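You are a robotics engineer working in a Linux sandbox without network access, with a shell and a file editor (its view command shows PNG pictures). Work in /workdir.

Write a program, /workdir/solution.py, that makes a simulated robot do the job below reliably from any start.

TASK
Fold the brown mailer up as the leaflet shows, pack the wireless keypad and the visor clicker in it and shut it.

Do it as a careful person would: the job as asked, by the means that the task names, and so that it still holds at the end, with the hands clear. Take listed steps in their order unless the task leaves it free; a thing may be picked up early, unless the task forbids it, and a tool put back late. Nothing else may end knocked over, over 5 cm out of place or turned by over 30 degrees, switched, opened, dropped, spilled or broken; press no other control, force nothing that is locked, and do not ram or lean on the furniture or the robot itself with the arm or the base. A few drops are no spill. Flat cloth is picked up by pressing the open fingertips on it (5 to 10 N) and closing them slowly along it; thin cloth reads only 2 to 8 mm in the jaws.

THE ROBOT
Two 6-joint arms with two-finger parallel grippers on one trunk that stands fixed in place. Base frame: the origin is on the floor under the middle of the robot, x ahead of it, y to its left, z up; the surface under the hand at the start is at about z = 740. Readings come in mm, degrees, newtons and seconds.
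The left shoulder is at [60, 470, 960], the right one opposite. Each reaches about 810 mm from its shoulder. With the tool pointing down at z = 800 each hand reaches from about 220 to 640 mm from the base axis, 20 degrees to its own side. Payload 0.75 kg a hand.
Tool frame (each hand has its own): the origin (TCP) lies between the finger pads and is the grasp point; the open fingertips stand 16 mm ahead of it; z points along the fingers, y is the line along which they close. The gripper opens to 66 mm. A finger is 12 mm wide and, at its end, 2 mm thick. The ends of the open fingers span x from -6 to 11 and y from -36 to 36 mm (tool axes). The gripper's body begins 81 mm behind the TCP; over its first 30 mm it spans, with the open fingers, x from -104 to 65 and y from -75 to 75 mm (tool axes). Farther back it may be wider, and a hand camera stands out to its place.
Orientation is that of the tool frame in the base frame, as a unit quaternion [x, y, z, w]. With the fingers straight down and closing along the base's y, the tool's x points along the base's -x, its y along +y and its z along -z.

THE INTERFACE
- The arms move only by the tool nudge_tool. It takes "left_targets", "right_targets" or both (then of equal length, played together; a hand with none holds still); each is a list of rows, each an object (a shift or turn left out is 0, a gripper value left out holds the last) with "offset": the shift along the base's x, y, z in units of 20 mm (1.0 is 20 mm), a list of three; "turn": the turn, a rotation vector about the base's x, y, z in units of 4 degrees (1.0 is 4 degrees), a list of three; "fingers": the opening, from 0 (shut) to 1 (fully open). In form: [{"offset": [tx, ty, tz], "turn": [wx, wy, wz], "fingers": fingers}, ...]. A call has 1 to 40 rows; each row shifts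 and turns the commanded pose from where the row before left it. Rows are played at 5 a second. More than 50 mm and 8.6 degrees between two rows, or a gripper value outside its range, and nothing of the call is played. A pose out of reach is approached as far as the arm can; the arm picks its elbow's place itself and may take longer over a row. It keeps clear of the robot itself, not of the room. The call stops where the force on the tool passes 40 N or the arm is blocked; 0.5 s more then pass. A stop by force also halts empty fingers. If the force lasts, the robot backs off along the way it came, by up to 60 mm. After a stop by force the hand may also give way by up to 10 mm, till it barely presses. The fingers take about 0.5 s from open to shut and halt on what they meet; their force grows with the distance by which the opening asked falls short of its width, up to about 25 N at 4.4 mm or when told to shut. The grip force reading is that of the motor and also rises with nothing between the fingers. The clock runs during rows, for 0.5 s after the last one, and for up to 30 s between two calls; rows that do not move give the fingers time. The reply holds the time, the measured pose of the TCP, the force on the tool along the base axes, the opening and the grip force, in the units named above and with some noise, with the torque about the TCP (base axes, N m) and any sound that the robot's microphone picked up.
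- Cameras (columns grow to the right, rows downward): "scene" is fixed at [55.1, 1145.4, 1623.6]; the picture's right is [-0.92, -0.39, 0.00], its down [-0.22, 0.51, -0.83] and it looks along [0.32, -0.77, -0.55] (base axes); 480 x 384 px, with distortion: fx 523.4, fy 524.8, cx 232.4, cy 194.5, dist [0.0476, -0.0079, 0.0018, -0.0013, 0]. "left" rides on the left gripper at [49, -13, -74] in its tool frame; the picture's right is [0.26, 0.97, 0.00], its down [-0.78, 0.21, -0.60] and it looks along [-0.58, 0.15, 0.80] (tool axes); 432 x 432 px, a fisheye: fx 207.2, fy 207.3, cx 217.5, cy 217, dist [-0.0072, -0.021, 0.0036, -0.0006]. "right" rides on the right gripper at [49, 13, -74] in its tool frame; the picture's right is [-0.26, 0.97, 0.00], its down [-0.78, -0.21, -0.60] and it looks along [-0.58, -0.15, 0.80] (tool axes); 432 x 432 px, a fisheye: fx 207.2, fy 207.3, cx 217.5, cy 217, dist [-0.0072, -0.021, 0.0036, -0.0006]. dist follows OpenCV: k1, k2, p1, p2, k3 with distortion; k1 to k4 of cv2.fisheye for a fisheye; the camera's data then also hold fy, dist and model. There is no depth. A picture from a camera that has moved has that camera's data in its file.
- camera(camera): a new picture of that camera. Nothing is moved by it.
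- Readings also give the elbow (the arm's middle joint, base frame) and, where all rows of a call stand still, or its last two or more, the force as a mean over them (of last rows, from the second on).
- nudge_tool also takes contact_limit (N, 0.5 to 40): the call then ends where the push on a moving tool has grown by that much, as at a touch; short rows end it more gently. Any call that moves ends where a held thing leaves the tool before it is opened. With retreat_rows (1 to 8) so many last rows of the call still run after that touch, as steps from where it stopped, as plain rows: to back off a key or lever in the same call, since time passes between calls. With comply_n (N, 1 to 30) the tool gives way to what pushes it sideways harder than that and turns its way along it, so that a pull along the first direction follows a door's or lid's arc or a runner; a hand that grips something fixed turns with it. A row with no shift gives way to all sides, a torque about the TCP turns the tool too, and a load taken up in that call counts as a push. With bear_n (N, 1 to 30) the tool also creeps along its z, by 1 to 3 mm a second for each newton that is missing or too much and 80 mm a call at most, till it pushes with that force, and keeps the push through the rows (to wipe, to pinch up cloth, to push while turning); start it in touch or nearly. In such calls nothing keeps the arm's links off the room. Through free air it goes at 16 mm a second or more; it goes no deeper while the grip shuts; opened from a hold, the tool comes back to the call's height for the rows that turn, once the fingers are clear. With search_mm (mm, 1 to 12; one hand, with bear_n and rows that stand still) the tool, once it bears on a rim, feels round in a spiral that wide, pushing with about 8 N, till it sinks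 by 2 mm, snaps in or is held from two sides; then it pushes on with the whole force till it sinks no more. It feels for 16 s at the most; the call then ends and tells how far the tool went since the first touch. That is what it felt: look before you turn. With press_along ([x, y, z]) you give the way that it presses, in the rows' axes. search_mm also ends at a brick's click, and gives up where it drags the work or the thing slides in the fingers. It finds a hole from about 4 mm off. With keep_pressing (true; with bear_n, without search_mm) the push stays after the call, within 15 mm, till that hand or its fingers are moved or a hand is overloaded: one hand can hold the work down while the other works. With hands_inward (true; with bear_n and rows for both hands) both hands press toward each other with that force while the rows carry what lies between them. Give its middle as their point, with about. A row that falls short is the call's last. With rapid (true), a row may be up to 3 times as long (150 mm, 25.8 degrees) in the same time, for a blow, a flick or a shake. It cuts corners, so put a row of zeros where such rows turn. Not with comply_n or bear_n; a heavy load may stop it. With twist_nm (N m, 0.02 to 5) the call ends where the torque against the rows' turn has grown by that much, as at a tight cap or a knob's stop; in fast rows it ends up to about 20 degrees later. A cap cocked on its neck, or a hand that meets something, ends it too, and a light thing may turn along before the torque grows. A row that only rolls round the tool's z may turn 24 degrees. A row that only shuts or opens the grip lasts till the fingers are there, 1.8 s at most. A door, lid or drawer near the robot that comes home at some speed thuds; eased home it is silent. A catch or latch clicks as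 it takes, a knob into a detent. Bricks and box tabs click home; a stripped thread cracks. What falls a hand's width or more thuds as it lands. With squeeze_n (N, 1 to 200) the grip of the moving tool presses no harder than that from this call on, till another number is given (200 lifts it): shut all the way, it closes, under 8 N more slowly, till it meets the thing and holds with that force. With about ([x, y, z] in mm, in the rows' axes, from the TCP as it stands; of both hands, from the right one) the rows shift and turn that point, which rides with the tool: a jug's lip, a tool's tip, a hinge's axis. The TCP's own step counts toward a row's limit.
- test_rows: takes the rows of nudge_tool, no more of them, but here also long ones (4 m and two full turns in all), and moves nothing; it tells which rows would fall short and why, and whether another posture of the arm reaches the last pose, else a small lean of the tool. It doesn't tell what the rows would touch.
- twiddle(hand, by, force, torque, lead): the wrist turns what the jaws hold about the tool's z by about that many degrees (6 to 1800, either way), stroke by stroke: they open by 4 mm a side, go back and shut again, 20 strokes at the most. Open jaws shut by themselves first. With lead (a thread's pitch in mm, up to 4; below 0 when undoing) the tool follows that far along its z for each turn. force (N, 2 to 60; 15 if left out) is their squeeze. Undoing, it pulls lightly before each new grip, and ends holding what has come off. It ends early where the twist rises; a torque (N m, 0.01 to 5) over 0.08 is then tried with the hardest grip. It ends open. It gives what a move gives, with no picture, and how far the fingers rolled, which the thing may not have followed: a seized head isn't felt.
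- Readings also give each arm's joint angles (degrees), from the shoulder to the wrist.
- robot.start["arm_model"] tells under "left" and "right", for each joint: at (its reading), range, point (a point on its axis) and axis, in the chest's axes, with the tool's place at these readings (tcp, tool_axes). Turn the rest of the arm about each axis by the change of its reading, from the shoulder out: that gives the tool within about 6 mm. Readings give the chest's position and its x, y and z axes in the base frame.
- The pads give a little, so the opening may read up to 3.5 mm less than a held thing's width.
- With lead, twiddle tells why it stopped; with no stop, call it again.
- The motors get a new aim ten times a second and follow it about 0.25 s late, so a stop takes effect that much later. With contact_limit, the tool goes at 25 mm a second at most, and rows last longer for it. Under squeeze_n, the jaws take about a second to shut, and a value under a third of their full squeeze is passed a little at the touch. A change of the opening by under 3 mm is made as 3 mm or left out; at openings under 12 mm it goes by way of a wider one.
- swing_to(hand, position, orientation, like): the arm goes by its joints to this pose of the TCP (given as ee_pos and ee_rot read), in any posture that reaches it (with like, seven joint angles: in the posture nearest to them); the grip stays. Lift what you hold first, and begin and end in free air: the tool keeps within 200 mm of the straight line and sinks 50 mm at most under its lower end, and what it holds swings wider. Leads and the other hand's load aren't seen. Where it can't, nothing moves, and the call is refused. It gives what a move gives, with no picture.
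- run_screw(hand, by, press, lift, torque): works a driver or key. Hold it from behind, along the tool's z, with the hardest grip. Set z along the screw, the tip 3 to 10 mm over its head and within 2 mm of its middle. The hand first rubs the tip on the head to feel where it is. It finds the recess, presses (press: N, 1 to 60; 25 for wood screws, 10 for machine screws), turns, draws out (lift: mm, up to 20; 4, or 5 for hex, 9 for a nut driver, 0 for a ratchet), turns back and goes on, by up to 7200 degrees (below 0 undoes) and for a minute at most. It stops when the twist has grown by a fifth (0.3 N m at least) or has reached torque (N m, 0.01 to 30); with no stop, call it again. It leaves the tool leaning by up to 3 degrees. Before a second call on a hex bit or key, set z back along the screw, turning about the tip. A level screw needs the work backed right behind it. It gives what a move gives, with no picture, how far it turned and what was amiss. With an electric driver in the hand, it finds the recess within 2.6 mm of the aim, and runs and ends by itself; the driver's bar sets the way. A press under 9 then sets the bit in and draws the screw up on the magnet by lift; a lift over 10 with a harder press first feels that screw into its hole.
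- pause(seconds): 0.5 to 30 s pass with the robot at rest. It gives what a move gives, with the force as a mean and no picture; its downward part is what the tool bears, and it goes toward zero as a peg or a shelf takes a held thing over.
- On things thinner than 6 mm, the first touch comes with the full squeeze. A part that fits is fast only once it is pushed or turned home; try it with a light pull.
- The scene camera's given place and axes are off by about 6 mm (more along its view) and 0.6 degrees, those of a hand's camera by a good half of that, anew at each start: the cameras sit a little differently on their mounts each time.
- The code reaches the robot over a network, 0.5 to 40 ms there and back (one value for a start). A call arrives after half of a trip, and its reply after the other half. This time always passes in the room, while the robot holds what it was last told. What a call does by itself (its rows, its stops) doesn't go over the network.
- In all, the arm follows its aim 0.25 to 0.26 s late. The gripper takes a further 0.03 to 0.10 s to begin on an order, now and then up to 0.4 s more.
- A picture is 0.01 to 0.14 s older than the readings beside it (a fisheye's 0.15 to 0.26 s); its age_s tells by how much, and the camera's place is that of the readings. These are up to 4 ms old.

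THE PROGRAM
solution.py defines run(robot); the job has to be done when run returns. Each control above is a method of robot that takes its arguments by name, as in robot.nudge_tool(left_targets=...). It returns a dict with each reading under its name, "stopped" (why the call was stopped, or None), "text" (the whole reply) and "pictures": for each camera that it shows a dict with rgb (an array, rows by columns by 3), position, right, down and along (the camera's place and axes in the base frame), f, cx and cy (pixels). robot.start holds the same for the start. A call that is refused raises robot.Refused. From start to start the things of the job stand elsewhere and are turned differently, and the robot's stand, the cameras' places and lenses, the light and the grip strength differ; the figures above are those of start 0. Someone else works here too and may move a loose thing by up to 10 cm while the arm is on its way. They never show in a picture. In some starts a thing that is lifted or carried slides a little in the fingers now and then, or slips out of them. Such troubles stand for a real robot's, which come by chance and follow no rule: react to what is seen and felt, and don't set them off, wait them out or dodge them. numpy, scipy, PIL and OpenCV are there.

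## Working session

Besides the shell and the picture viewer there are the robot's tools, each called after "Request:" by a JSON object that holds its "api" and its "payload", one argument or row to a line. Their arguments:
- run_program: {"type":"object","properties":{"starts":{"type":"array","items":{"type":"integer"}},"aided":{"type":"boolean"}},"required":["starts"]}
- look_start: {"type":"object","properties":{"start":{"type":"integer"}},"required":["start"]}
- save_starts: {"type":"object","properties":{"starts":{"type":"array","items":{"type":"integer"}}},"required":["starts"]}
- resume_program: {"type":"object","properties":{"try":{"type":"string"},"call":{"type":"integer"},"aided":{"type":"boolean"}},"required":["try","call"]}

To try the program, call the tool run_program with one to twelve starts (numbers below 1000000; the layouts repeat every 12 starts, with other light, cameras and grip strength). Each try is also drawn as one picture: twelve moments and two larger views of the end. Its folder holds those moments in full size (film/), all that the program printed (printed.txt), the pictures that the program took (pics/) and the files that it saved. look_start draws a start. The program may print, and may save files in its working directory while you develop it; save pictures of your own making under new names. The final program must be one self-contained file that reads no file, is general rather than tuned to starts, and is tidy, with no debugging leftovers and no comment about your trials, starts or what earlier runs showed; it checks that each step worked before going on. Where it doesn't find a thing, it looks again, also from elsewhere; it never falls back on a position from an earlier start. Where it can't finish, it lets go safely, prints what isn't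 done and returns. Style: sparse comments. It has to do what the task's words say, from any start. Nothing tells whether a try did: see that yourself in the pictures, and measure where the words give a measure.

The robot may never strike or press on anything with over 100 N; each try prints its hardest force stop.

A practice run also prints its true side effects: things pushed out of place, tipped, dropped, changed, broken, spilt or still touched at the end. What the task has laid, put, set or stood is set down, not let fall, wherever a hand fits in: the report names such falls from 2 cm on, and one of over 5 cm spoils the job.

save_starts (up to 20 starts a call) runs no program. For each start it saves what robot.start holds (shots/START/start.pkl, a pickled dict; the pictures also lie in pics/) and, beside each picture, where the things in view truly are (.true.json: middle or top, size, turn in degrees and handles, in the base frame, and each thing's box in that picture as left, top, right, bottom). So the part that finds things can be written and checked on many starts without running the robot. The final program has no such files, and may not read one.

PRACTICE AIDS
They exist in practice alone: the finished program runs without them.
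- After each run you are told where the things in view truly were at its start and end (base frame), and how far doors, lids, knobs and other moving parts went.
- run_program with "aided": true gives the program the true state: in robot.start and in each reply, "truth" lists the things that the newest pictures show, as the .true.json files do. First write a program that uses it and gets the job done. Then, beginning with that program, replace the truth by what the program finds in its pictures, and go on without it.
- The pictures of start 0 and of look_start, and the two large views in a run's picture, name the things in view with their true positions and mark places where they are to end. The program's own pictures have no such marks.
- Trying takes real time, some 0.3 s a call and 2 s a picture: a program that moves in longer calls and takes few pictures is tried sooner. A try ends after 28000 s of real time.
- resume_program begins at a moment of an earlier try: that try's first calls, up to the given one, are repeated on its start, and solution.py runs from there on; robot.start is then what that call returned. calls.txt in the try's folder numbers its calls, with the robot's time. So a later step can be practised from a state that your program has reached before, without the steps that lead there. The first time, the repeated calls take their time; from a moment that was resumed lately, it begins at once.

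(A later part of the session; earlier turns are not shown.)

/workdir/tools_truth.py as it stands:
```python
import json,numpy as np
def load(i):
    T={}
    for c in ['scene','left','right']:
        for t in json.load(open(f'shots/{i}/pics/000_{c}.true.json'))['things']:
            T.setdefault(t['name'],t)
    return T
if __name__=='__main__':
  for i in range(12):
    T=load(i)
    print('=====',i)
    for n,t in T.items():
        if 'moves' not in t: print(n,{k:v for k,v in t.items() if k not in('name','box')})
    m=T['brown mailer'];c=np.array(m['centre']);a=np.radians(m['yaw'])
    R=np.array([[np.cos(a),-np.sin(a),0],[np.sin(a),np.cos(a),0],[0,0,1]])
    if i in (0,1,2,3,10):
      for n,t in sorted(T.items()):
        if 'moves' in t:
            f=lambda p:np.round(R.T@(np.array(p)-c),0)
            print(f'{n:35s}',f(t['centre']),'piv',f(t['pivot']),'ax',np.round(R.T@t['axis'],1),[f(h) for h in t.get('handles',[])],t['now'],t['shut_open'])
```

View /workdir/v/all_hand.png

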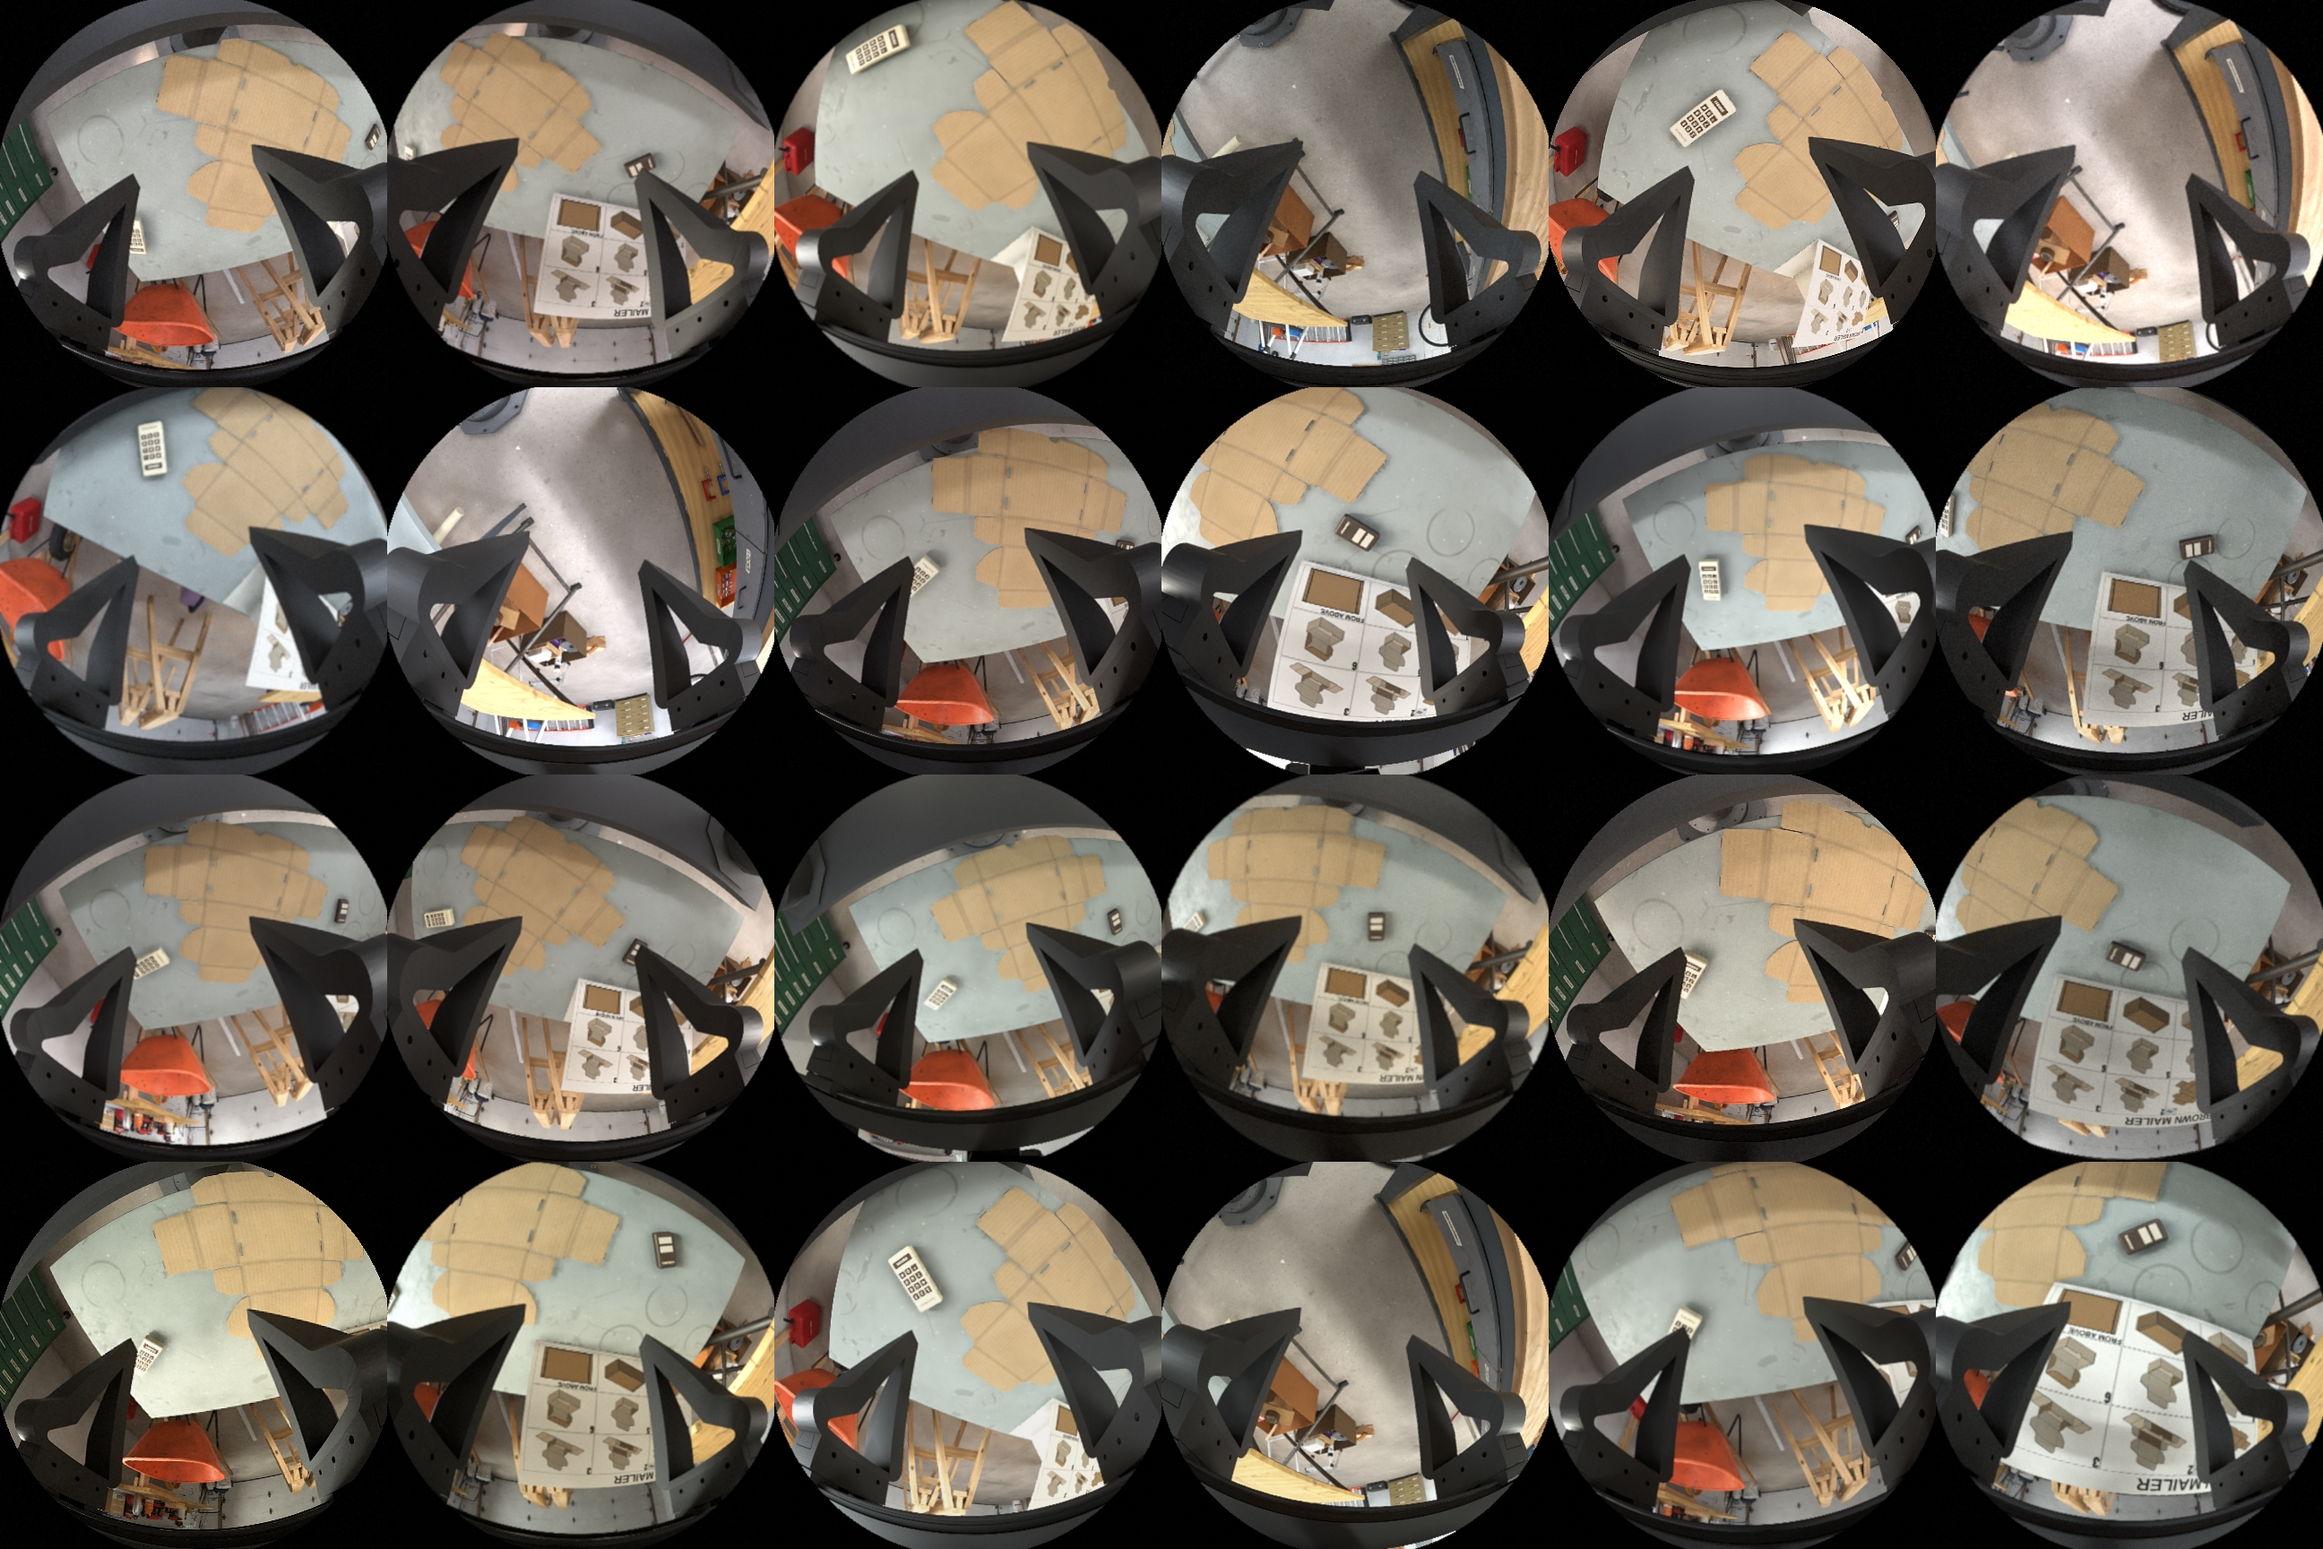

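View /workdir/v/leaf10.png

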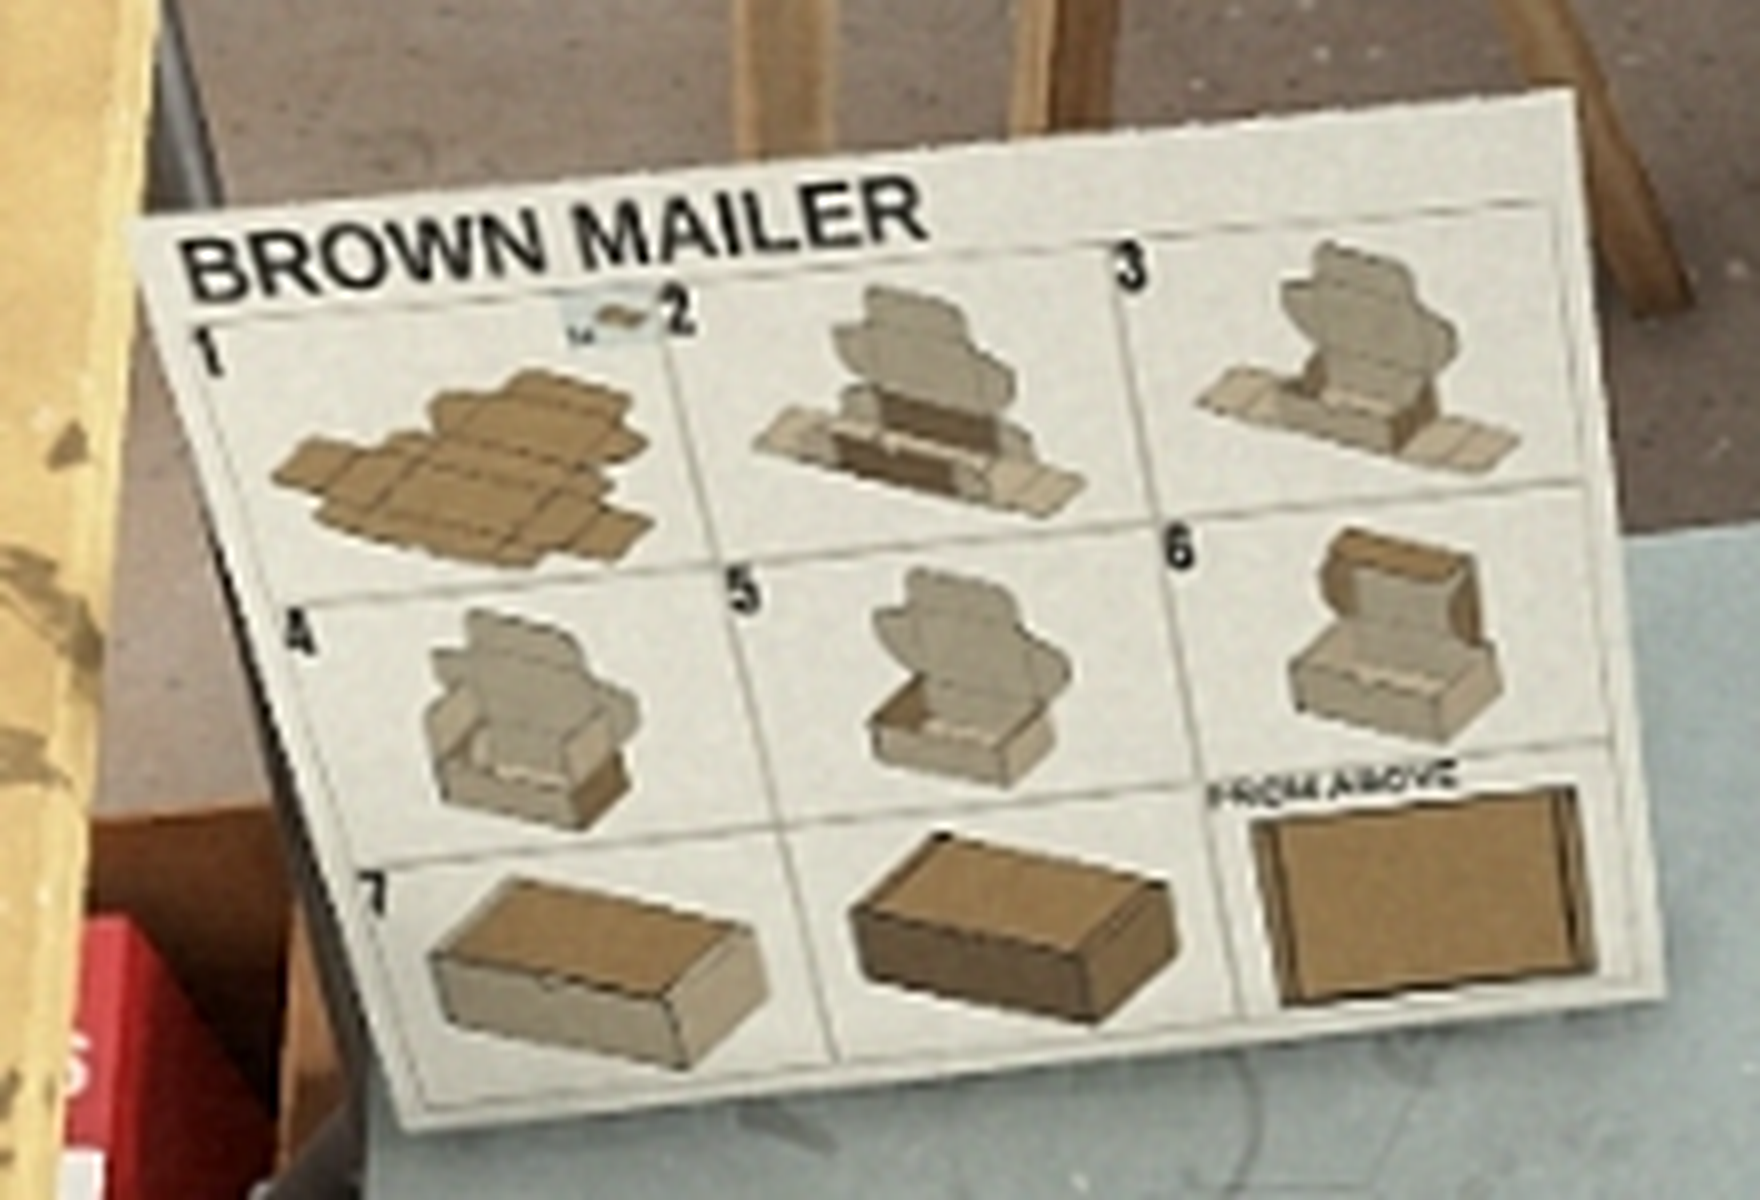

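```bash
cd /workdir; cat > solution.py <<'E'
import os, time, sys
import numpy as np
def run(robot):
    print(os.getcwd(), os.listdir('.'), os.path.exists('/workdir/tools_truth.py'), sys.version)
    print(robot.start.keys())
    print([t['name'] for t in robot.start['truth']] if isinstance(robot.start['truth'],list) else robot.start['truth'].keys())
    t=time.time()
    r=robot.nudge_tool(left_targets=[{"offset":[0,0,-1],"fingers":0.0}]*3,right_targets=[{"offset":[0,0,-1],"fingers":0.5}]*3)
    print(time.time()-t, r.keys(), r['pictures'].keys()); print(r['text'])
    print([t['name'] for t in r.get('truth',[])])
    for c in ['left','right','scene']:
        t=time.time()
        r=robot.camera(camera=c)
        print(time.time()-t, r.keys(), r['pictures'].keys()); print(r['text'][:300])
        print([t['name'] for t in r.get('truth',[])])
    r=robot.test_rows(left_targets=[{"offset":[40,0,-1]}])
    print(r)
    r=robot.pause(seconds=1)
    print(r['text'])
    print([a for a in dir(robot) if not a.startswith('_')])
E
```

```text
(no output)
```

Request:
{"api": "run_program", "payload": {
  "starts": [0],
  "aided": true
}}

```text
start 0: the program ran to its end; ended at 3 s after 6 calls; force stops 0; side effects: none; picture: runs/002_start0/film.png
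truly, at the start (base frame, mm): brown mailer middle [348.0, 23.0, 741.0], turned -118.0 degrees; wireless keypad middle [548.0, -341.0, 749.0], turned 74.0 degrees; brown mailer inside top [352.0, 21.0, 743.0], turned -118.0 degrees; visor clicker middle [425.0, 338.0, 748.0], turned -137.0 degrees; brown mailer right wall top middle [276.0, -112.0, 741.0], turned to 0.0 degrees (shut 90.0, open 0.0); brown mailer right back ear middle [372.0, -114.0, 741.0], turned to 0.0 degrees (shut 90.0, open 0.0); brown mailer right inner wall middle [261.0, -141.0, 741.0], turned to 0.0 degrees (shut 90.0, open 0.0); brown mailer right outer wall middle [292.0, -82.0, 741.0], turned to -0.0 degrees (shut 90.0, open 0.0); brown mailer right lid wing middle [454.0, -146.0, 741.0], turned to 0.0 degrees (shut 90.0, open 0.0); brown mailer right front ear middle [221.0, -34.0, 741.0], turned to -0.0 degrees (shut 90.0, open 0.0); brown mailer back wall middle [425.0, -18.0, 741.0], turned to -0.0 degrees (shut 90.0, open 0.0); brown mailer left front ear middle [324.0, 161.0, 741.0], turned to -0.0 degrees (shut 90.0, open 0.0); brown mailer lid middle [500.0, -58.0, 741.0], turned to -0.0 degrees (shut 90.0, open 0.0); brown mailer front wall middle [272.0, 64.0, 741.0], turned to 0.0 degrees (shut 90.0, open 0.0); brown mailer left outer wall middle [404.0, 128.0, 741.0], turned to -0.0 degrees (shut 90.0, open 0.0); brown mailer left wall top middle [420.0, 158.0, 741.0], turned to 0.0 degrees (shut 90.0, open 0.0)
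truly, at the end (base frame, mm): brown mailer middle [348.0, 23.0, 741.0], turned -118.0 degrees; wireless keypad middle [548.0, -341.0, 749.0], turned 74.0 degrees; brown mailer inside top [352.0, 21.0, 743.0], turned -118.0 degrees; visor clicker middle [425.0, 338.0, 748.0], turned -137.0 degrees; brown mailer right wall top middle [276.0, -112.0, 741.0], turned to 0.0 degrees (shut 90.0, open 0.0); brown mailer right back ear middle [372.0, -114.0, 741.0], turned to 0.0 degrees (shut 90.0, open 0.0); brown mailer right inner wall middle [261.0, -141.0, 741.0], turned to 0.0 degrees (shut 90.0, open 0.0); brown mailer right outer wall middle [292.0, -82.0, 741.0], turned to -0.0 degrees (shut 90.0, open 0.0); brown mailer right lid wing middle [454.0, -146.0, 741.0], turned to 0.0 degrees (shut 90.0, open 0.0); brown mailer right front ear middle [221.0, -34.0, 741.0], turned to -0.0 degrees (shut 90.0, open 0.0); brown mailer back wall middle [425.0, -18.0, 741.0], turned to -0.0 degrees (shut 90.0, open 0.0); brown mailer left front ear middle [324.0, 161.0, 741.0], turned to -0.0 degrees (shut 90.0, open 0.0); brown mailer left outer wall middle [404.0, 128.0, 741.0], turned to -0.0 degrees (shut 90.0, open 0.0); brown mailer front wall middle [272.0, 64.0, 741.0], turned to 0.0 degrees (shut 90.0, open 0.0); brown mailer lid middle [500.0, -58.0, 741.0], turned to -0.0 degrees (shut 90.0, open 0.0); brown mailer left wall top middle [420.0, 158.0, 741.0], turned to 0.0 degrees (shut 90.0, open 0.0)
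truly, parts that move: brown mailer right wall top turns from 90 (shut) to 0 (open) degrees: 0 at the start, 0 to 0 on the way, 0 at the end; brown mailer right back ear turns from 90 (shut) to 0 (open) degrees: 0 at the start, 0 to 0 on the way, 0 at the end; brown mailer right inner wall turns from 90 (shut) to 0 (open) degrees: 0 at the start, 0 to 0 on the way, 0 at the end; brown mailer right outer wall turns from 90 (shut) to 0 (open) degrees: -0 at the start, -0 to -0 on the way, -0 at the end; brown mailer right lid wing turns from 90 (shut) to 0 (open) degrees: 0 at the start, 0 to 0 on the way, 0 at the end; brown mailer right front ear turns from 90 (shut) to 0 (open) degrees: -0 at the start, -0 to -0 on the way, -0 at the end; brown mailer back wall turns from 90 (shut) to 0 (open) degrees: -0 at the start, -0 to -0 on the way, -0 at the end; brown mailer left front ear turns from 90 (shut) to 0 (open) degrees: -0 at the start, -0 to -0 on the way, -0 at the end
: [-0.88, 0.47, 0.0], 'pivot': [307.0, -55.0, 741.0], 'now': -0.0, 'shut_open': [90.0, 0.0]}, {'name': 'brown mailer right lid wing', 'centre': [454.0, -146.0, 741.0], 'handles': [[454.0, -170.0, 741.0]], 'moves': 'turns', 'axis': [-0.88, 0.47, 0.0], 'pivot': [463.0, -125.0, 741.0], 'now': 0.0, 'shut_open': [90.0, 0.0]}, {'name': 'brown mailer right front ear', 'centre': [221.0, -34.0, 741.0], 'handles': [[215.0, -53.0, 741.0]], 'moves': 'turns', 'axis': [-0.88, 0.47, 0.0], 'pivot': [231.0, -11.0, 741.0], 'now': -0.0, 'shut_open': [90.0, 0.0]}, {'name': 'brown mailer back wall', 'centre': [425.0, -18.0, 741.0], 'moves': 'turns', 'axis': [-0.47, -0.88, 0.0], 'pivot': [398.0, -3.0, 741.0], 'now': -0.0, 'shut_open': [90.0, 0.0]}, {'name': 'brown mailer left front ear', 'centre': [324.0, 161.0, 741.0],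 'handles': [[337.0, 176.0, 741.0]], 'moves': 'turns', 'axis': [0.88, -0.47, 0.0], 'pivot': [310.0, 139.0, 741.0], 'now': -0.0, 'shut_open': [90.0, 0.0]}, {'name': 'brown mailer left outer wall', 'centre': [404.0, 128.0, 741.0], 'moves': 'turns', 'axis': [0.88, -0.47, 0.0], 'pivot': [389.0, 101.0, 741.0], 'now': -0.0, 'shut_open': [90.0, 0.0]}, {'name': 'brown mailer lid', 'centre': [500.0, -58.0, 741.0], 'moves': 'turns', 'axis': [-0.47, -0.88, 0.0], 'pivot': [452.0, -32.0, 741.0], 'now': -0.0, 'shut_open': [90.0, 0.0]}, {'name': 'brown mailer front wall', 'centre': [272.0, 64.0, 741.0], 'moves': 'turns', 'axis': [0.47, 0.88, 0.0], 'pivot': [298.0, 50.0, 741.0], 'now': 0.0, 'shut_open': [90.0, 0.0]}, {'name': 'brown mailer left wall top', 'centre': [420.0, 158.0, 741.0], 'moves': 'turns', 'axis': [0.88, -0.47, 0.0], 'pivot': [418.0, 155.0, 741.0], 'now': 0.0, 'shut_open': [90.0, 0.0]}], 'pictures': {}}
time: 2.8
left_ee_pos: [310.4, 170.2, 995.8]
left_ee_rot: [0.001, 1.0, -0.001, 0.001]
left_ft_force: [0.5, -0.9, 2.7]
left_mean force: [0.43, -0.89, 2.99]
left_moment: [0.11, 0.09, 0.04]
left_grip_width: 0.0
left_finger_force: 19.7
left_joint angles: [50.1, 6.9, 0.0, 93.6, 0.0, 79.3, 50.0]
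left_elbow: [120.9, 397.1, 1250.8]
right_ee_pos: [326.6, -137.1, 937.5]
right_ee_rot: [-0.002, 1.0, -0.002, 0.001]
right_ft_force: [1.8, 1.6, 1.8]
right_mean force: [1.26, 1.29, 3.11]
right_moment: [-0.12, 0.14, 0.0]
right_grip_width: 32.9
right_finger_force: 0.1
right_joint angles: [51.4, 16.4, 0.0, 91.8, -0.2, 71.9, 51.3]
right_elbow: [148.8, -359.0, 1231.1]
chest position: [0.1, -0.2, 959.9]
chest axes: [[1.0, 0.0, 0.0], [0.0, 1.0, 0.0], [0.0, 0.0, 1.0]]
['Refused', 'start']
```

```bash
cd /workdir; ls -R runs/002_start0; cut -c1-400 runs/002_start0/printed.txt | head -120 | grep -v "^left_\|^right_\|^chest"; cat runs/002_start0/calls.txt
```

```text
runs/002_start0:
calls.txt
film
film.png
pics
printed.txt
solution.py

runs/002_start0/film:
00_0s.png
01_0s.png
02_0s.png
03_1s.png
04_1s.png
05_1s.png
06_1s.png
07_1s.png
08_1s.png
09_3s.png
10_3s.png
11_3s.png

runs/002_start0/pics:
000_left.json
000_left.png
000_right.json
000_right.png
000_scene.json
000_scene.png
002_left.json
002_left.png
003_right.json
003_right.png
004_scene.json
004_scene.png
/workdir/runs/002_start0 ['.link', 'solution.py', 'printed.txt', 'pics'] True 3.13.15 (main, Aug  5 2026, 12:25:43) [GCC 15.3.0]
dict_keys(['stopped', 'text', 'time', 'left_ee_pos', 'left_ee_rot', 'left_ft_force', 'left_moment', 'left_grip_width', 'left_finger_force', 'left_joint angles', 'left_elbow', 'right_ee_pos', 'right_ee_rot', 'right_ft_force', 'right_moment', 'right_grip_width', 'right_finger_force', 'right_joint angles', 'right_elbow', 'chest position', 'chest axes', 'truth', 'pictures', 'arm_model'])
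['brown mailer', 'wireless keypad', 'brown mailer inside', 'visor clicker', 'brown mailer right wall top', 'brown mailer right back ear', 'brown mailer right inner wall', 'brown mailer right outer wall', 'brown mailer right lid wing', 'brown mailer right front ear', 'brown mailer back wall', 'brown mailer left front ear', 'brown mailer lid', 'brown mailer front wall', 'brown mailer left outer wall
0.4274740219116211 dict_keys(['stopped', 'text', 'time', 'left_ee_pos', 'left_ee_rot', 'left_ft_force', 'left_moment', 'left_grip_width', 'left_finger_force', 'left_joint angles', 'left_elbow', 'right_ee_pos', 'right_ee_rot', 'right_ft_force', 'right_moment', 'right_grip_width', 'right_finger_force', 'right_joint angles', 'right_elbow', "left joints allow a turn about the tool's z of", "right join
time: 1.1
left joints allow a turn about the tool's z of: [220.0, -120.0]
right joints allow a turn about the tool's z of: [120.0, -220.0]
['brown mailer', 'wireless keypad', 'brown mailer inside', 'visor clicker', 'brown mailer right back ear', 'brown mailer right wall top', 'brown mailer right inner wall', 'brown mailer right outer wall', 'brown mailer right lid wing', 'brown mailer right front ear', 'brown mailer back wall', 'brown mailer left front ear', 'brown mailer left outer wall', 'brown mailer lid', 'brown mailer left wall 
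0.49144959449768066 dict_keys(['stopped', 'text', 'taken', 'truth', 'pictures']) dict_keys(['left'])
taken
['brown mailer', 'wireless keypad', 'brown mailer inside', 'visor clicker', 'brown mailer right back ear', 'brown mailer right wall top', 'brown mailer right inner wall', 'brown mailer right outer wall', 'brown mailer right lid wing', 'brown mailer right front ear', 'brown mailer back wall', 'brown mailer left front ear', 'brown mailer left outer wall', 'brown mailer lid', 'brown mailer front wall
0.5366556644439697 dict_keys(['stopped', 'text', 'taken', 'truth', 'pictures']) dict_keys(['right'])
taken
['brown mailer', 'wireless keypad', 'brown mailer inside', 'visor clicker', 'brown mailer right back ear', 'brown mailer right wall top', 'brown mailer right inner wall', 'brown mailer right outer wall', 'brown mailer right lid wing', 'brown mailer right front ear', 'brown mailer back wall', 'brown mailer left front ear', 'brown mailer left outer wall', 'brown mailer lid', 'brown mailer front wall
0.34994029998779297 dict_keys(['stopped', 'text', 'taken', 'truth', 'pictures']) dict_keys(['scene'])
taken
['brown mailer', 'wireless keypad', 'brown mailer inside', 'visor clicker', 'brown mailer right back ear', 'brown mailer right wall top', 'brown mailer right inner wall', 'brown mailer right outer wall', 'brown mailer right lid wing', 'brown mailer right front ear', 'brown mailer back wall', 'brown mailer left front ear', 'brown mailer left outer wall', 'brown mailer lid', 'brown mailer front wall
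{'stopped': None, 'text': 'left hand would fall short: row 1 (row 1: the arm is stretched; short by 575.0 mm and 0.0 degrees; no clear posture reaches the last pose from here)', 'left hand would fall short': 'row 1 (row 1: the arm is stretched; short by 575.0 mm and 0.0 degrees; no clear posture reaches the last pose from here)', 'truth': [{'name': 'brown mailer', 'centre': [348.0, 23.0, 741.0], '
time: 2.8
['Refused', 'start']
1 1.1 s nudge_tool
2 1.2 s camera
3 1.2 s camera
4 1.2 s camera
5 1.2 s test_rows
6 2.8 s pause
```

View /workdir/runs/002_start0/film.png

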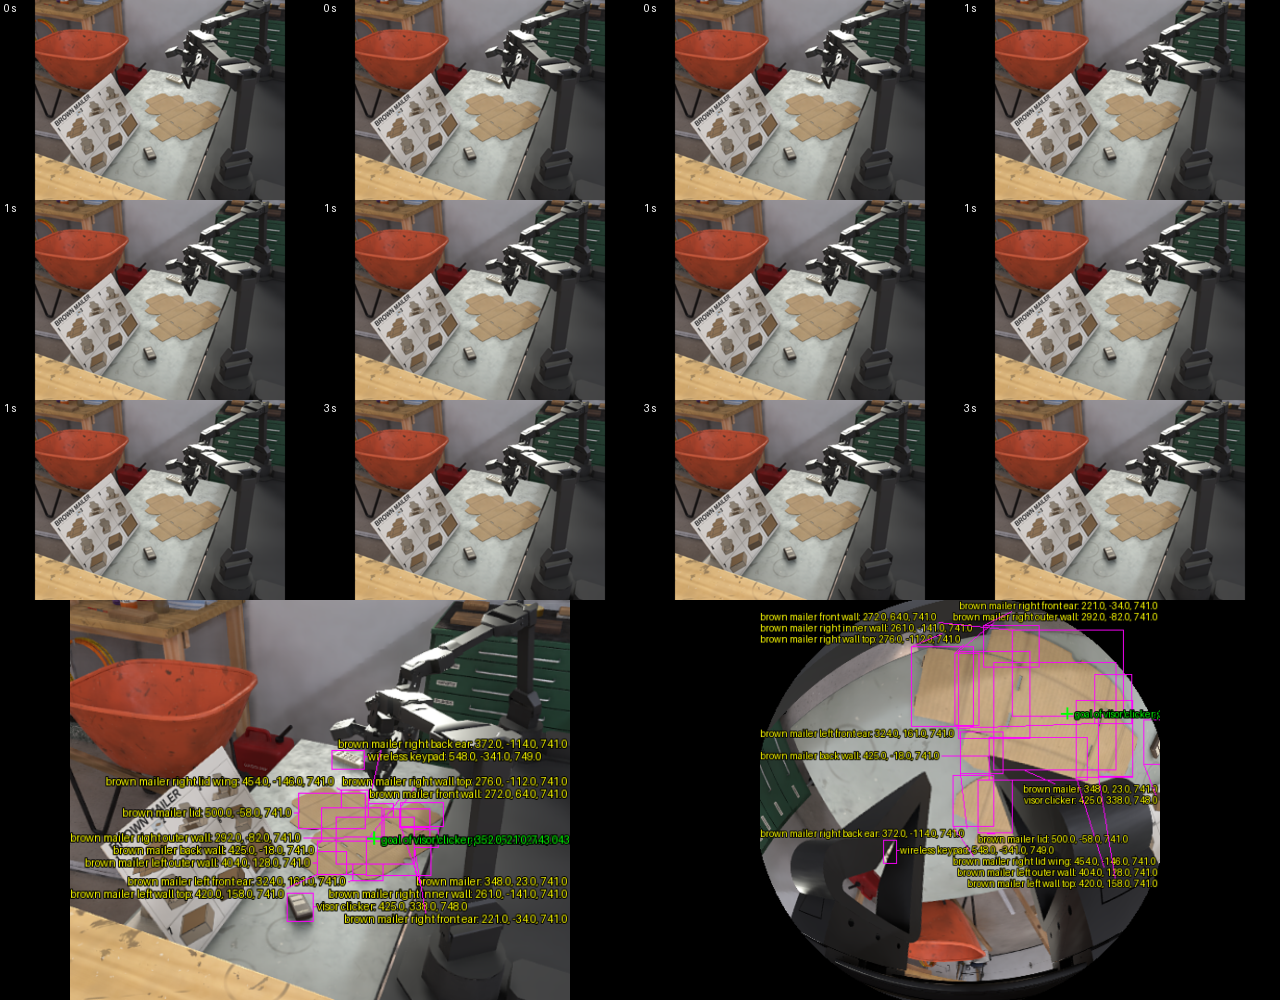

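```bash
cd /workdir; mkdir -p dev; cat > dev/base.py <<'E'
import json, pickle, numpy as np, cv2
from PIL import Image
from scipy.spatial.transform import Rotation as Rot
def loadpic(path):
    p=json.load(open(path+'.json'))
    for k in ('position','right','down','along','dist'): p[k]=np.array(p[k],float)
    p['rgb']=np.array(Image.open(path+'.png').convert('RGB'))
    return p
def campose(p):
    T=np.eye(4);R=np.array([p['right'],p['down'],p['along']]).T
    u,s,v=np.linalg.svd(R);T[:3,:3]=u@v;T[:3,3]=p['position'];return T
def proj(p,T,P):
    Q=(np.asarray(P,float)-T[:3,3])@T[:3,:3]
    d=p['dist']
    if p['model']=='fisheye':
        r=np.hypot(Q[...,0],Q[...,1])+1e-9;th=np.arctan2(r,Q[...,2]);t2=th*th
        s=th*(1+t2*(d[0]+t2*(d[1]+t2*(d[2]+t2*d[3]))))/r
        x,y=Q[...,0]*s,Q[...,1]*s
    else:
        a,b=Q[...,0]/Q[...,2],Q[...,1]/Q[...,2];r2=a*a+b*b
        k=1+r2*(d[0]+r2*(d[1]+r2*d[4]))
        x=a*k+2*d[2]*a*b+d[3]*(r2+2*a*a);y=b*k+d[2]*(r2+2*b*b)+2*d[3]*a*b
    return np.stack([p['f']*x+p['cx'],p['fy']*y+p['cy']],-1)
def frame(c,yaw):
    T=np.eye(4);T[:3,:3]=Rot.from_euler('z',yaw,degrees=True).as_matrix();T[:3,3]=c;return T
def rect(p,T,M,xr,yr,s=2,z=0):
    X,Y=np.meshgrid(np.arange(xr[0],xr[1],1/s),np.arange(yr[1],yr[0],-1/s))
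    P=np.stack([X,Y,X*0+z],-1)@M[:3,:3].T+M[:3,3]
    uv=proj(p,T,P).astype(np.float32)
    return cv2.remap(p['rgb'],uv[...,0],uv[...,1],cv2.INTER_CUBIC)
E
cat > dev/r1.py <<'E'
import sys;sys.path[:0]=['/workdir','/workdir/dev']
from base import *
from tools_truth import load
ims=[]
for i in (10,3):
    m=load(i)['brown mailer'];M=frame([m['centre'][0],m['centre'][1],743],m['yaw'])
    p=loadpic(f'shots/{i}/pics/000_scene')
    ims.append(rect(p,campose(p),M,(-250,250),(-150,320),2))
Image.fromarray(np.hstack(ims)).save('v/a.png')
for i in range(12):
    d=pickle.load(open(f'shots/{i}/start.pkl','rb'))
    print(i,d['left_ee_pos'],d['right_ee_pos'],d['left_ee_rot'],d['pictures']['scene']['position'],d['pictures']['scene']['f'],d['pictures']['left']['f'],d['arm_model']['left']['point'][1],d['chest position'])
E
python3 dev/r1.py
```

```text
0 [311.7, 168.8, 1051.7] [326.6, -137.4, 990.0] [0.001, 1.0, 0.004, -0.003] [  55.1 1145.4 1623.6] 523.4 207.2 [60.0, 470.0, 0.0] [0.1, -0.2, 959.9]
1 [330.9, 712.1, 1032.9] [391.6, -145.4, 972.0] [0.0, 1.0, -0.012, -0.013] [ 103.6  388.4 1903.7] 490.4 207.2 [60.0, 470.0, 0.0] [0.0, 0.1, 960.0]
2 [339.5, 701.4, 1011.9] [363.7, -205.8, 987.3] [-0.001, 1.0, -0.011, -0.015] [ 180.4  293.1 1893.1] 372.2 207.2 [60.0, 470.0, 0.0] [-0.0, -0.3, 960.0]
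3 [370.7, 654.3, 962.3] [385.2, -272.0, 1053.0] [0.001, 1.0, -0.01, -0.016] [ 363.   394.9 1882.1] 500.3 207.2 [60.0, 470.0, 0.0] [-0.0, 0.0, 959.9]
4 [408.0, 327.2, 968.6] [289.2, -20.6, 1004.7] [0.001, 1.0, 0.003, -0.004] [ -79.7  -17.7 2125.9] 523.4 207.2 [60.0, 470.0, 0.0] [0.2, 0.1, 960.0]
5 [395.3, 265.4, 991.6] [287.2, -41.1, 1050.1] [0.001, 1.0, 0.003, -0.004] [  75.5 1245.6 1557.1] 523.4 207.2 [60.0, 470.0, 0.0] [0.1, -0.1, 959.9]
6 [303.0, 184.5, 1076.0] [288.3, -32.7, 1054.3] [0.001, 1.0, 0.003, -0.003] [  91.1   73.6 1811.2] 416.8 207.2 [60.0, 470.0, 0.0] [-0.0, 0.1, 960.0]
7 [312.2, 167.9, 1064.7] [273.4, -97.5, 1062.3] [0.001, 1.0, 0.003, -0.004] [ 102.   784.6 1528.5] 481.8 207.2 [60.0, 470.0, 0.0] [0.0, -0.1, 960.0]
8 [348.2, 461.2, 987.2] [285.8, 42.8, 943.0] [0.001, 1.0, 0.001, -0.003] [ -44.4   45.3 2136.1] 523.4 207.2 [60.0, 470.0, 0.0] [-0.2, -0.1, 960.0]
9 [370.9, 194.0, 1010.3] [330.2, -126.6, 999.9] [0.001, 1.0, 0.003, -0.004] [-234.3 -515.5 1436.7] 405.2 207.2 [60.0, 470.0, 0.0] [0.0, -0.1, 960.0]
10 [335.9, 704.8, 989.2] [373.2, -188.6, 977.2] [-0.002, 1.0, -0.011, -0.014] [ 213.   458.7 1878.5] 495.3 207.2 [60.0, 470.0, 0.0] [-0.0, 0.0, 960.0]
11 [403.8, 335.8, 981.2] [353.8, -8.9, 975.1] [0.001, 1.0, 0.003, -0.004] [ 114.3  914.6 1462.6] 437.9 207.2 [60.0, 470.0, 0.0] [0.0, 0.1, 959.8]
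```

View /workdir/v/a.png

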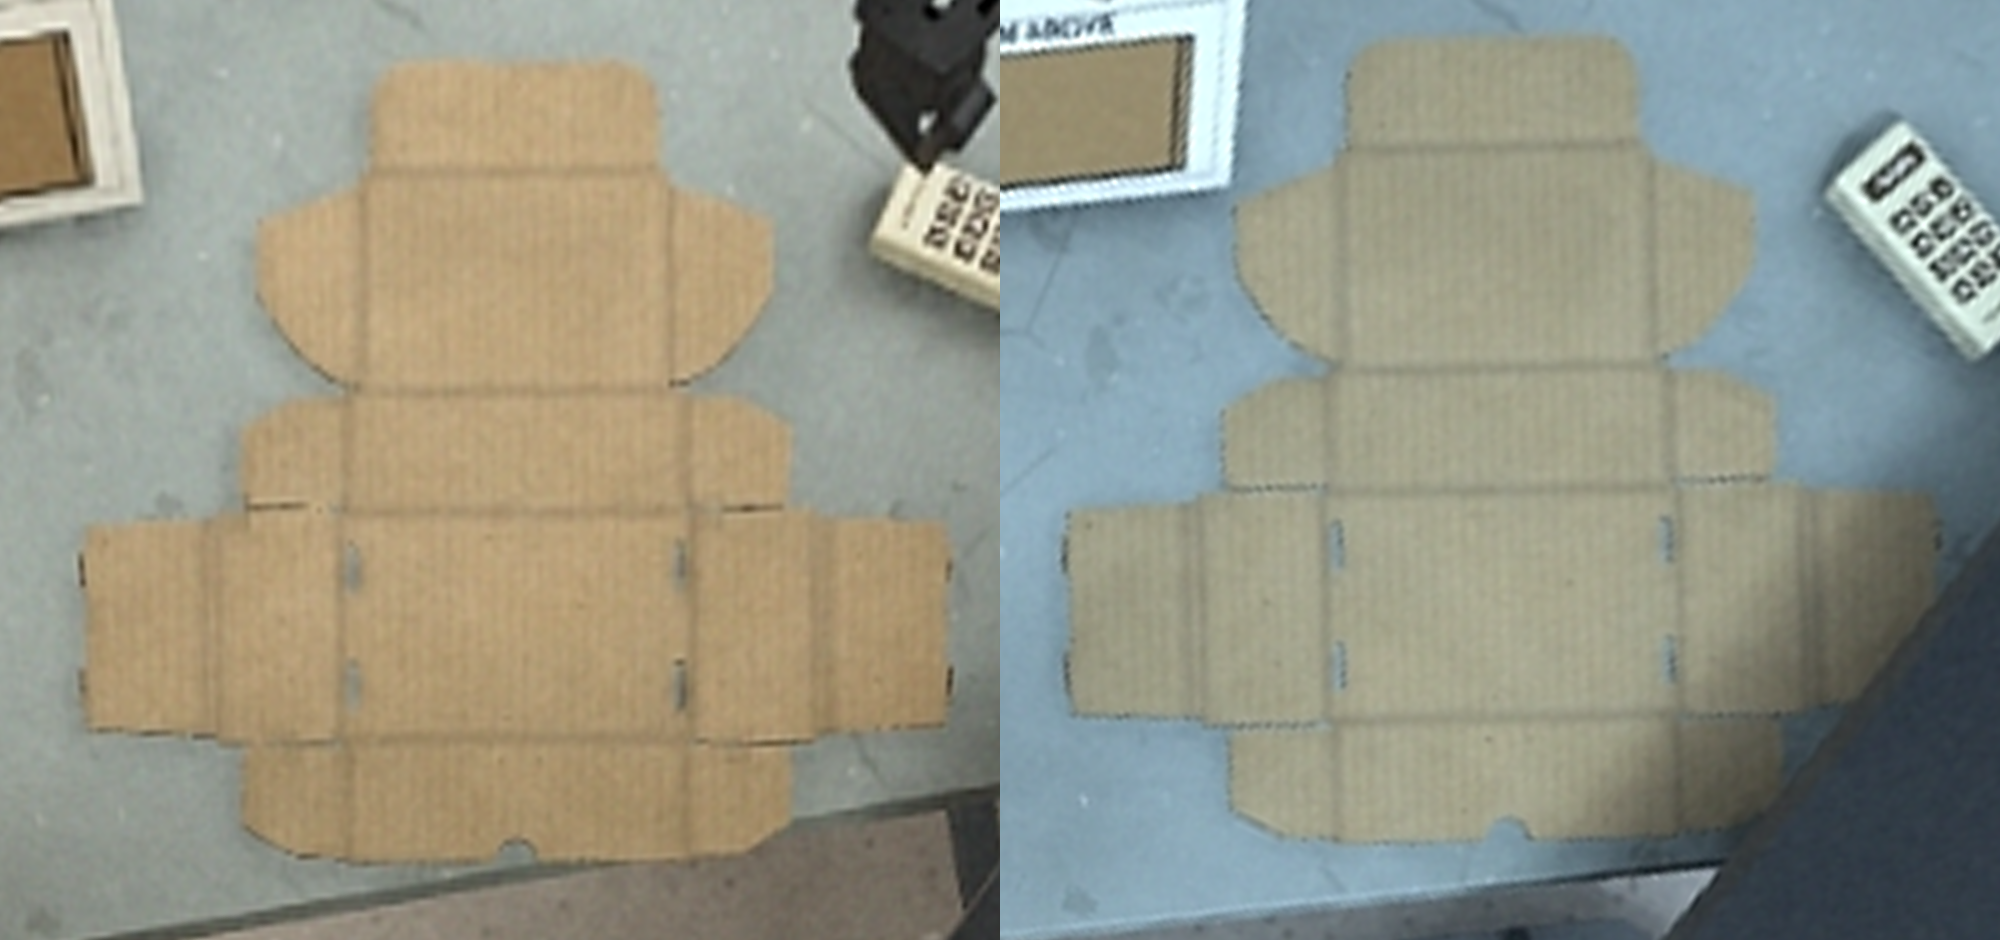

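```bash
cd /workdir; cat > dev/exp.py <<'E'
import pickle, numpy as np
from scipy.spatial.transform import Rotation as Rot, Slerp
np.set_printoptions(precision=1,suppress=True,linewidth=200)
H=('left','right')
def pose(p,R):
    T=np.eye(4);T[:3,:3]=R;T[:3,3]=p;return T
def unit(v):
    v=np.array(v,float);return v/np.linalg.norm(v)
def aim(z,y):
    z=unit(z);y=np.array(y,float);y=unit(y-z*(y@z));return np.array([np.cross(y,z),y,z]).T
def rv(v): return Rot.from_rotvec(np.radians(v)).as_matrix()
def frame(c,yaw): return pose(c,rv([0,0,yaw]))
DOWN=aim([0,0,-1],[0,1,0])
class Bot:
    def __init__(s,robot):
        s.r=robot;s.log=[];s.last=robot.start
        s.cmd={h:s.read(h) for h in H}
    def read(s,h): return pose(s.last[h+'_ee_pos'],Rot.from_quat(s.last[h+'_ee_rot']).as_matrix())
    def go(s,left=None,right=None,step=25,ang=6,fl=None,fr=None,still=0,**kw):
        G={h:g for h,g in (('left',left),('right',right)) if g is not None}
        F={'left':fl,'right':fr}
        for h in H:
            if F[h] is not None and h not in G: G[h]=s.cmd[h]
        n=1;D={}
        for h,g in G.items():
            d=g[:3,3]-s.cmd[h][:3,3];w=Rot.from_matrix(g[:3,:3]@s.cmd[h][:3,:3].T).as_rotvec(degrees=True)
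            D[h]=d,w;n=max(n,int(np.ceil(np.linalg.norm(d)/step)),int(np.ceil(np.linalg.norm(w)/ang)))
        rows={}
        for h,(d,w) in D.items():
            r={'offset':list(d/n/20),'turn':list(w/n/4)}
            if F[h] is not None: r['fingers']=F[h]
            rows[h]=[r]*n+[{}]*still
        for i in range(0,n+still,40):
            s.last=s.r.nudge_tool(**{h+'_targets':r[i:i+40] for h,r in rows.items()},**kw)
            if s.last['stopped']: print('STOP',s.last['stopped']);break
        for h,g in G.items(): s.cmd[h]=s.read(h) if s.last['stopped'] else g.copy()
        return s.last
    def rep(s,h,tag=''):
        T=s.read(h)
        print(tag,h,'pos',T[:3,3],'err',T[:3,3]-s.cmd[h][:3,3],Rot.from_matrix(T[:3,:3]@s.cmd[h][:3,:3].T).as_rotvec(degrees=True),'F',s.last[h+'_ft_force'],'w',s.last[h+'_grip_width'],'q',s.last[h+'_joint angles'])
    def pic(s,c,tag=''):
        r=s.r.camera(camera=c);p=r['pictures'][c]
        s.log.append(dict(cam=c,tag=tag,pic=p,truth=r.get('truth'),state={k:v for k,v in s.last.items() if k not in('pictures','truth')},cmd={h:s.cmd[h].copy() for h in H}))
        return p
    def save(s): pickle.dump(dict(log=s.log,start=s.r.start),open('log.pkl','wb'))
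E
cat > solution.py <<'E'
import sys;sys.path.insert(0,'/workdir/dev')
from exp import *
def run(robot):
    b=Bot(robot)
    m=[t for t in robot.start['truth'] if t['name']=='brown mailer'][0]
    M=frame([m['centre'][0],m['centre'][1],740],m['yaw'])
    b.go(left=pose([300,400,1000],DOWN),right=pose([350,-100,900],DOWN))
    for i in range(3):
        b.rep('right','still');b.go(right=b.cmd['right'],still=2)
    for ax in range(3):
        for d in [2,2,2,2,2,2,-2,-2,-2,-2,-2,-2,-2,-2]:
            T=b.cmd['right'].copy();T[ax,3]+=d;b.go(right=T,still=1);b.rep('right',f'ax{ax} {d}')
    rng=np.random.default_rng(0)
    for h,sg,park in (('right',-1,pose([300,-400,1000],DOWN)),('left',1,pose([300,400,1000],DOWN))):
        for i in range(30):
            yaw=rng.uniform(-70,70);tilt=rng.uniform(-25,25,2)+[0,15]
            R=rv([0,0,yaw])@rv([tilt[0],tilt[1],0])@DOWN
            c=(M@[rng.uniform(-90,90),rng.uniform(-30,150),0,1])[:3]
            a=R@[-.35,-sg*-.1,.9];hgt=rng.uniform(60,190)
            p=c+a/a[2]*hgt
            b.go(**{h:pose(p,R)},still=2);b.rep(h,str(i));b.pic(h)
        b.go(**{h:park})
    b.save()
E
```

```text
(no output)
```

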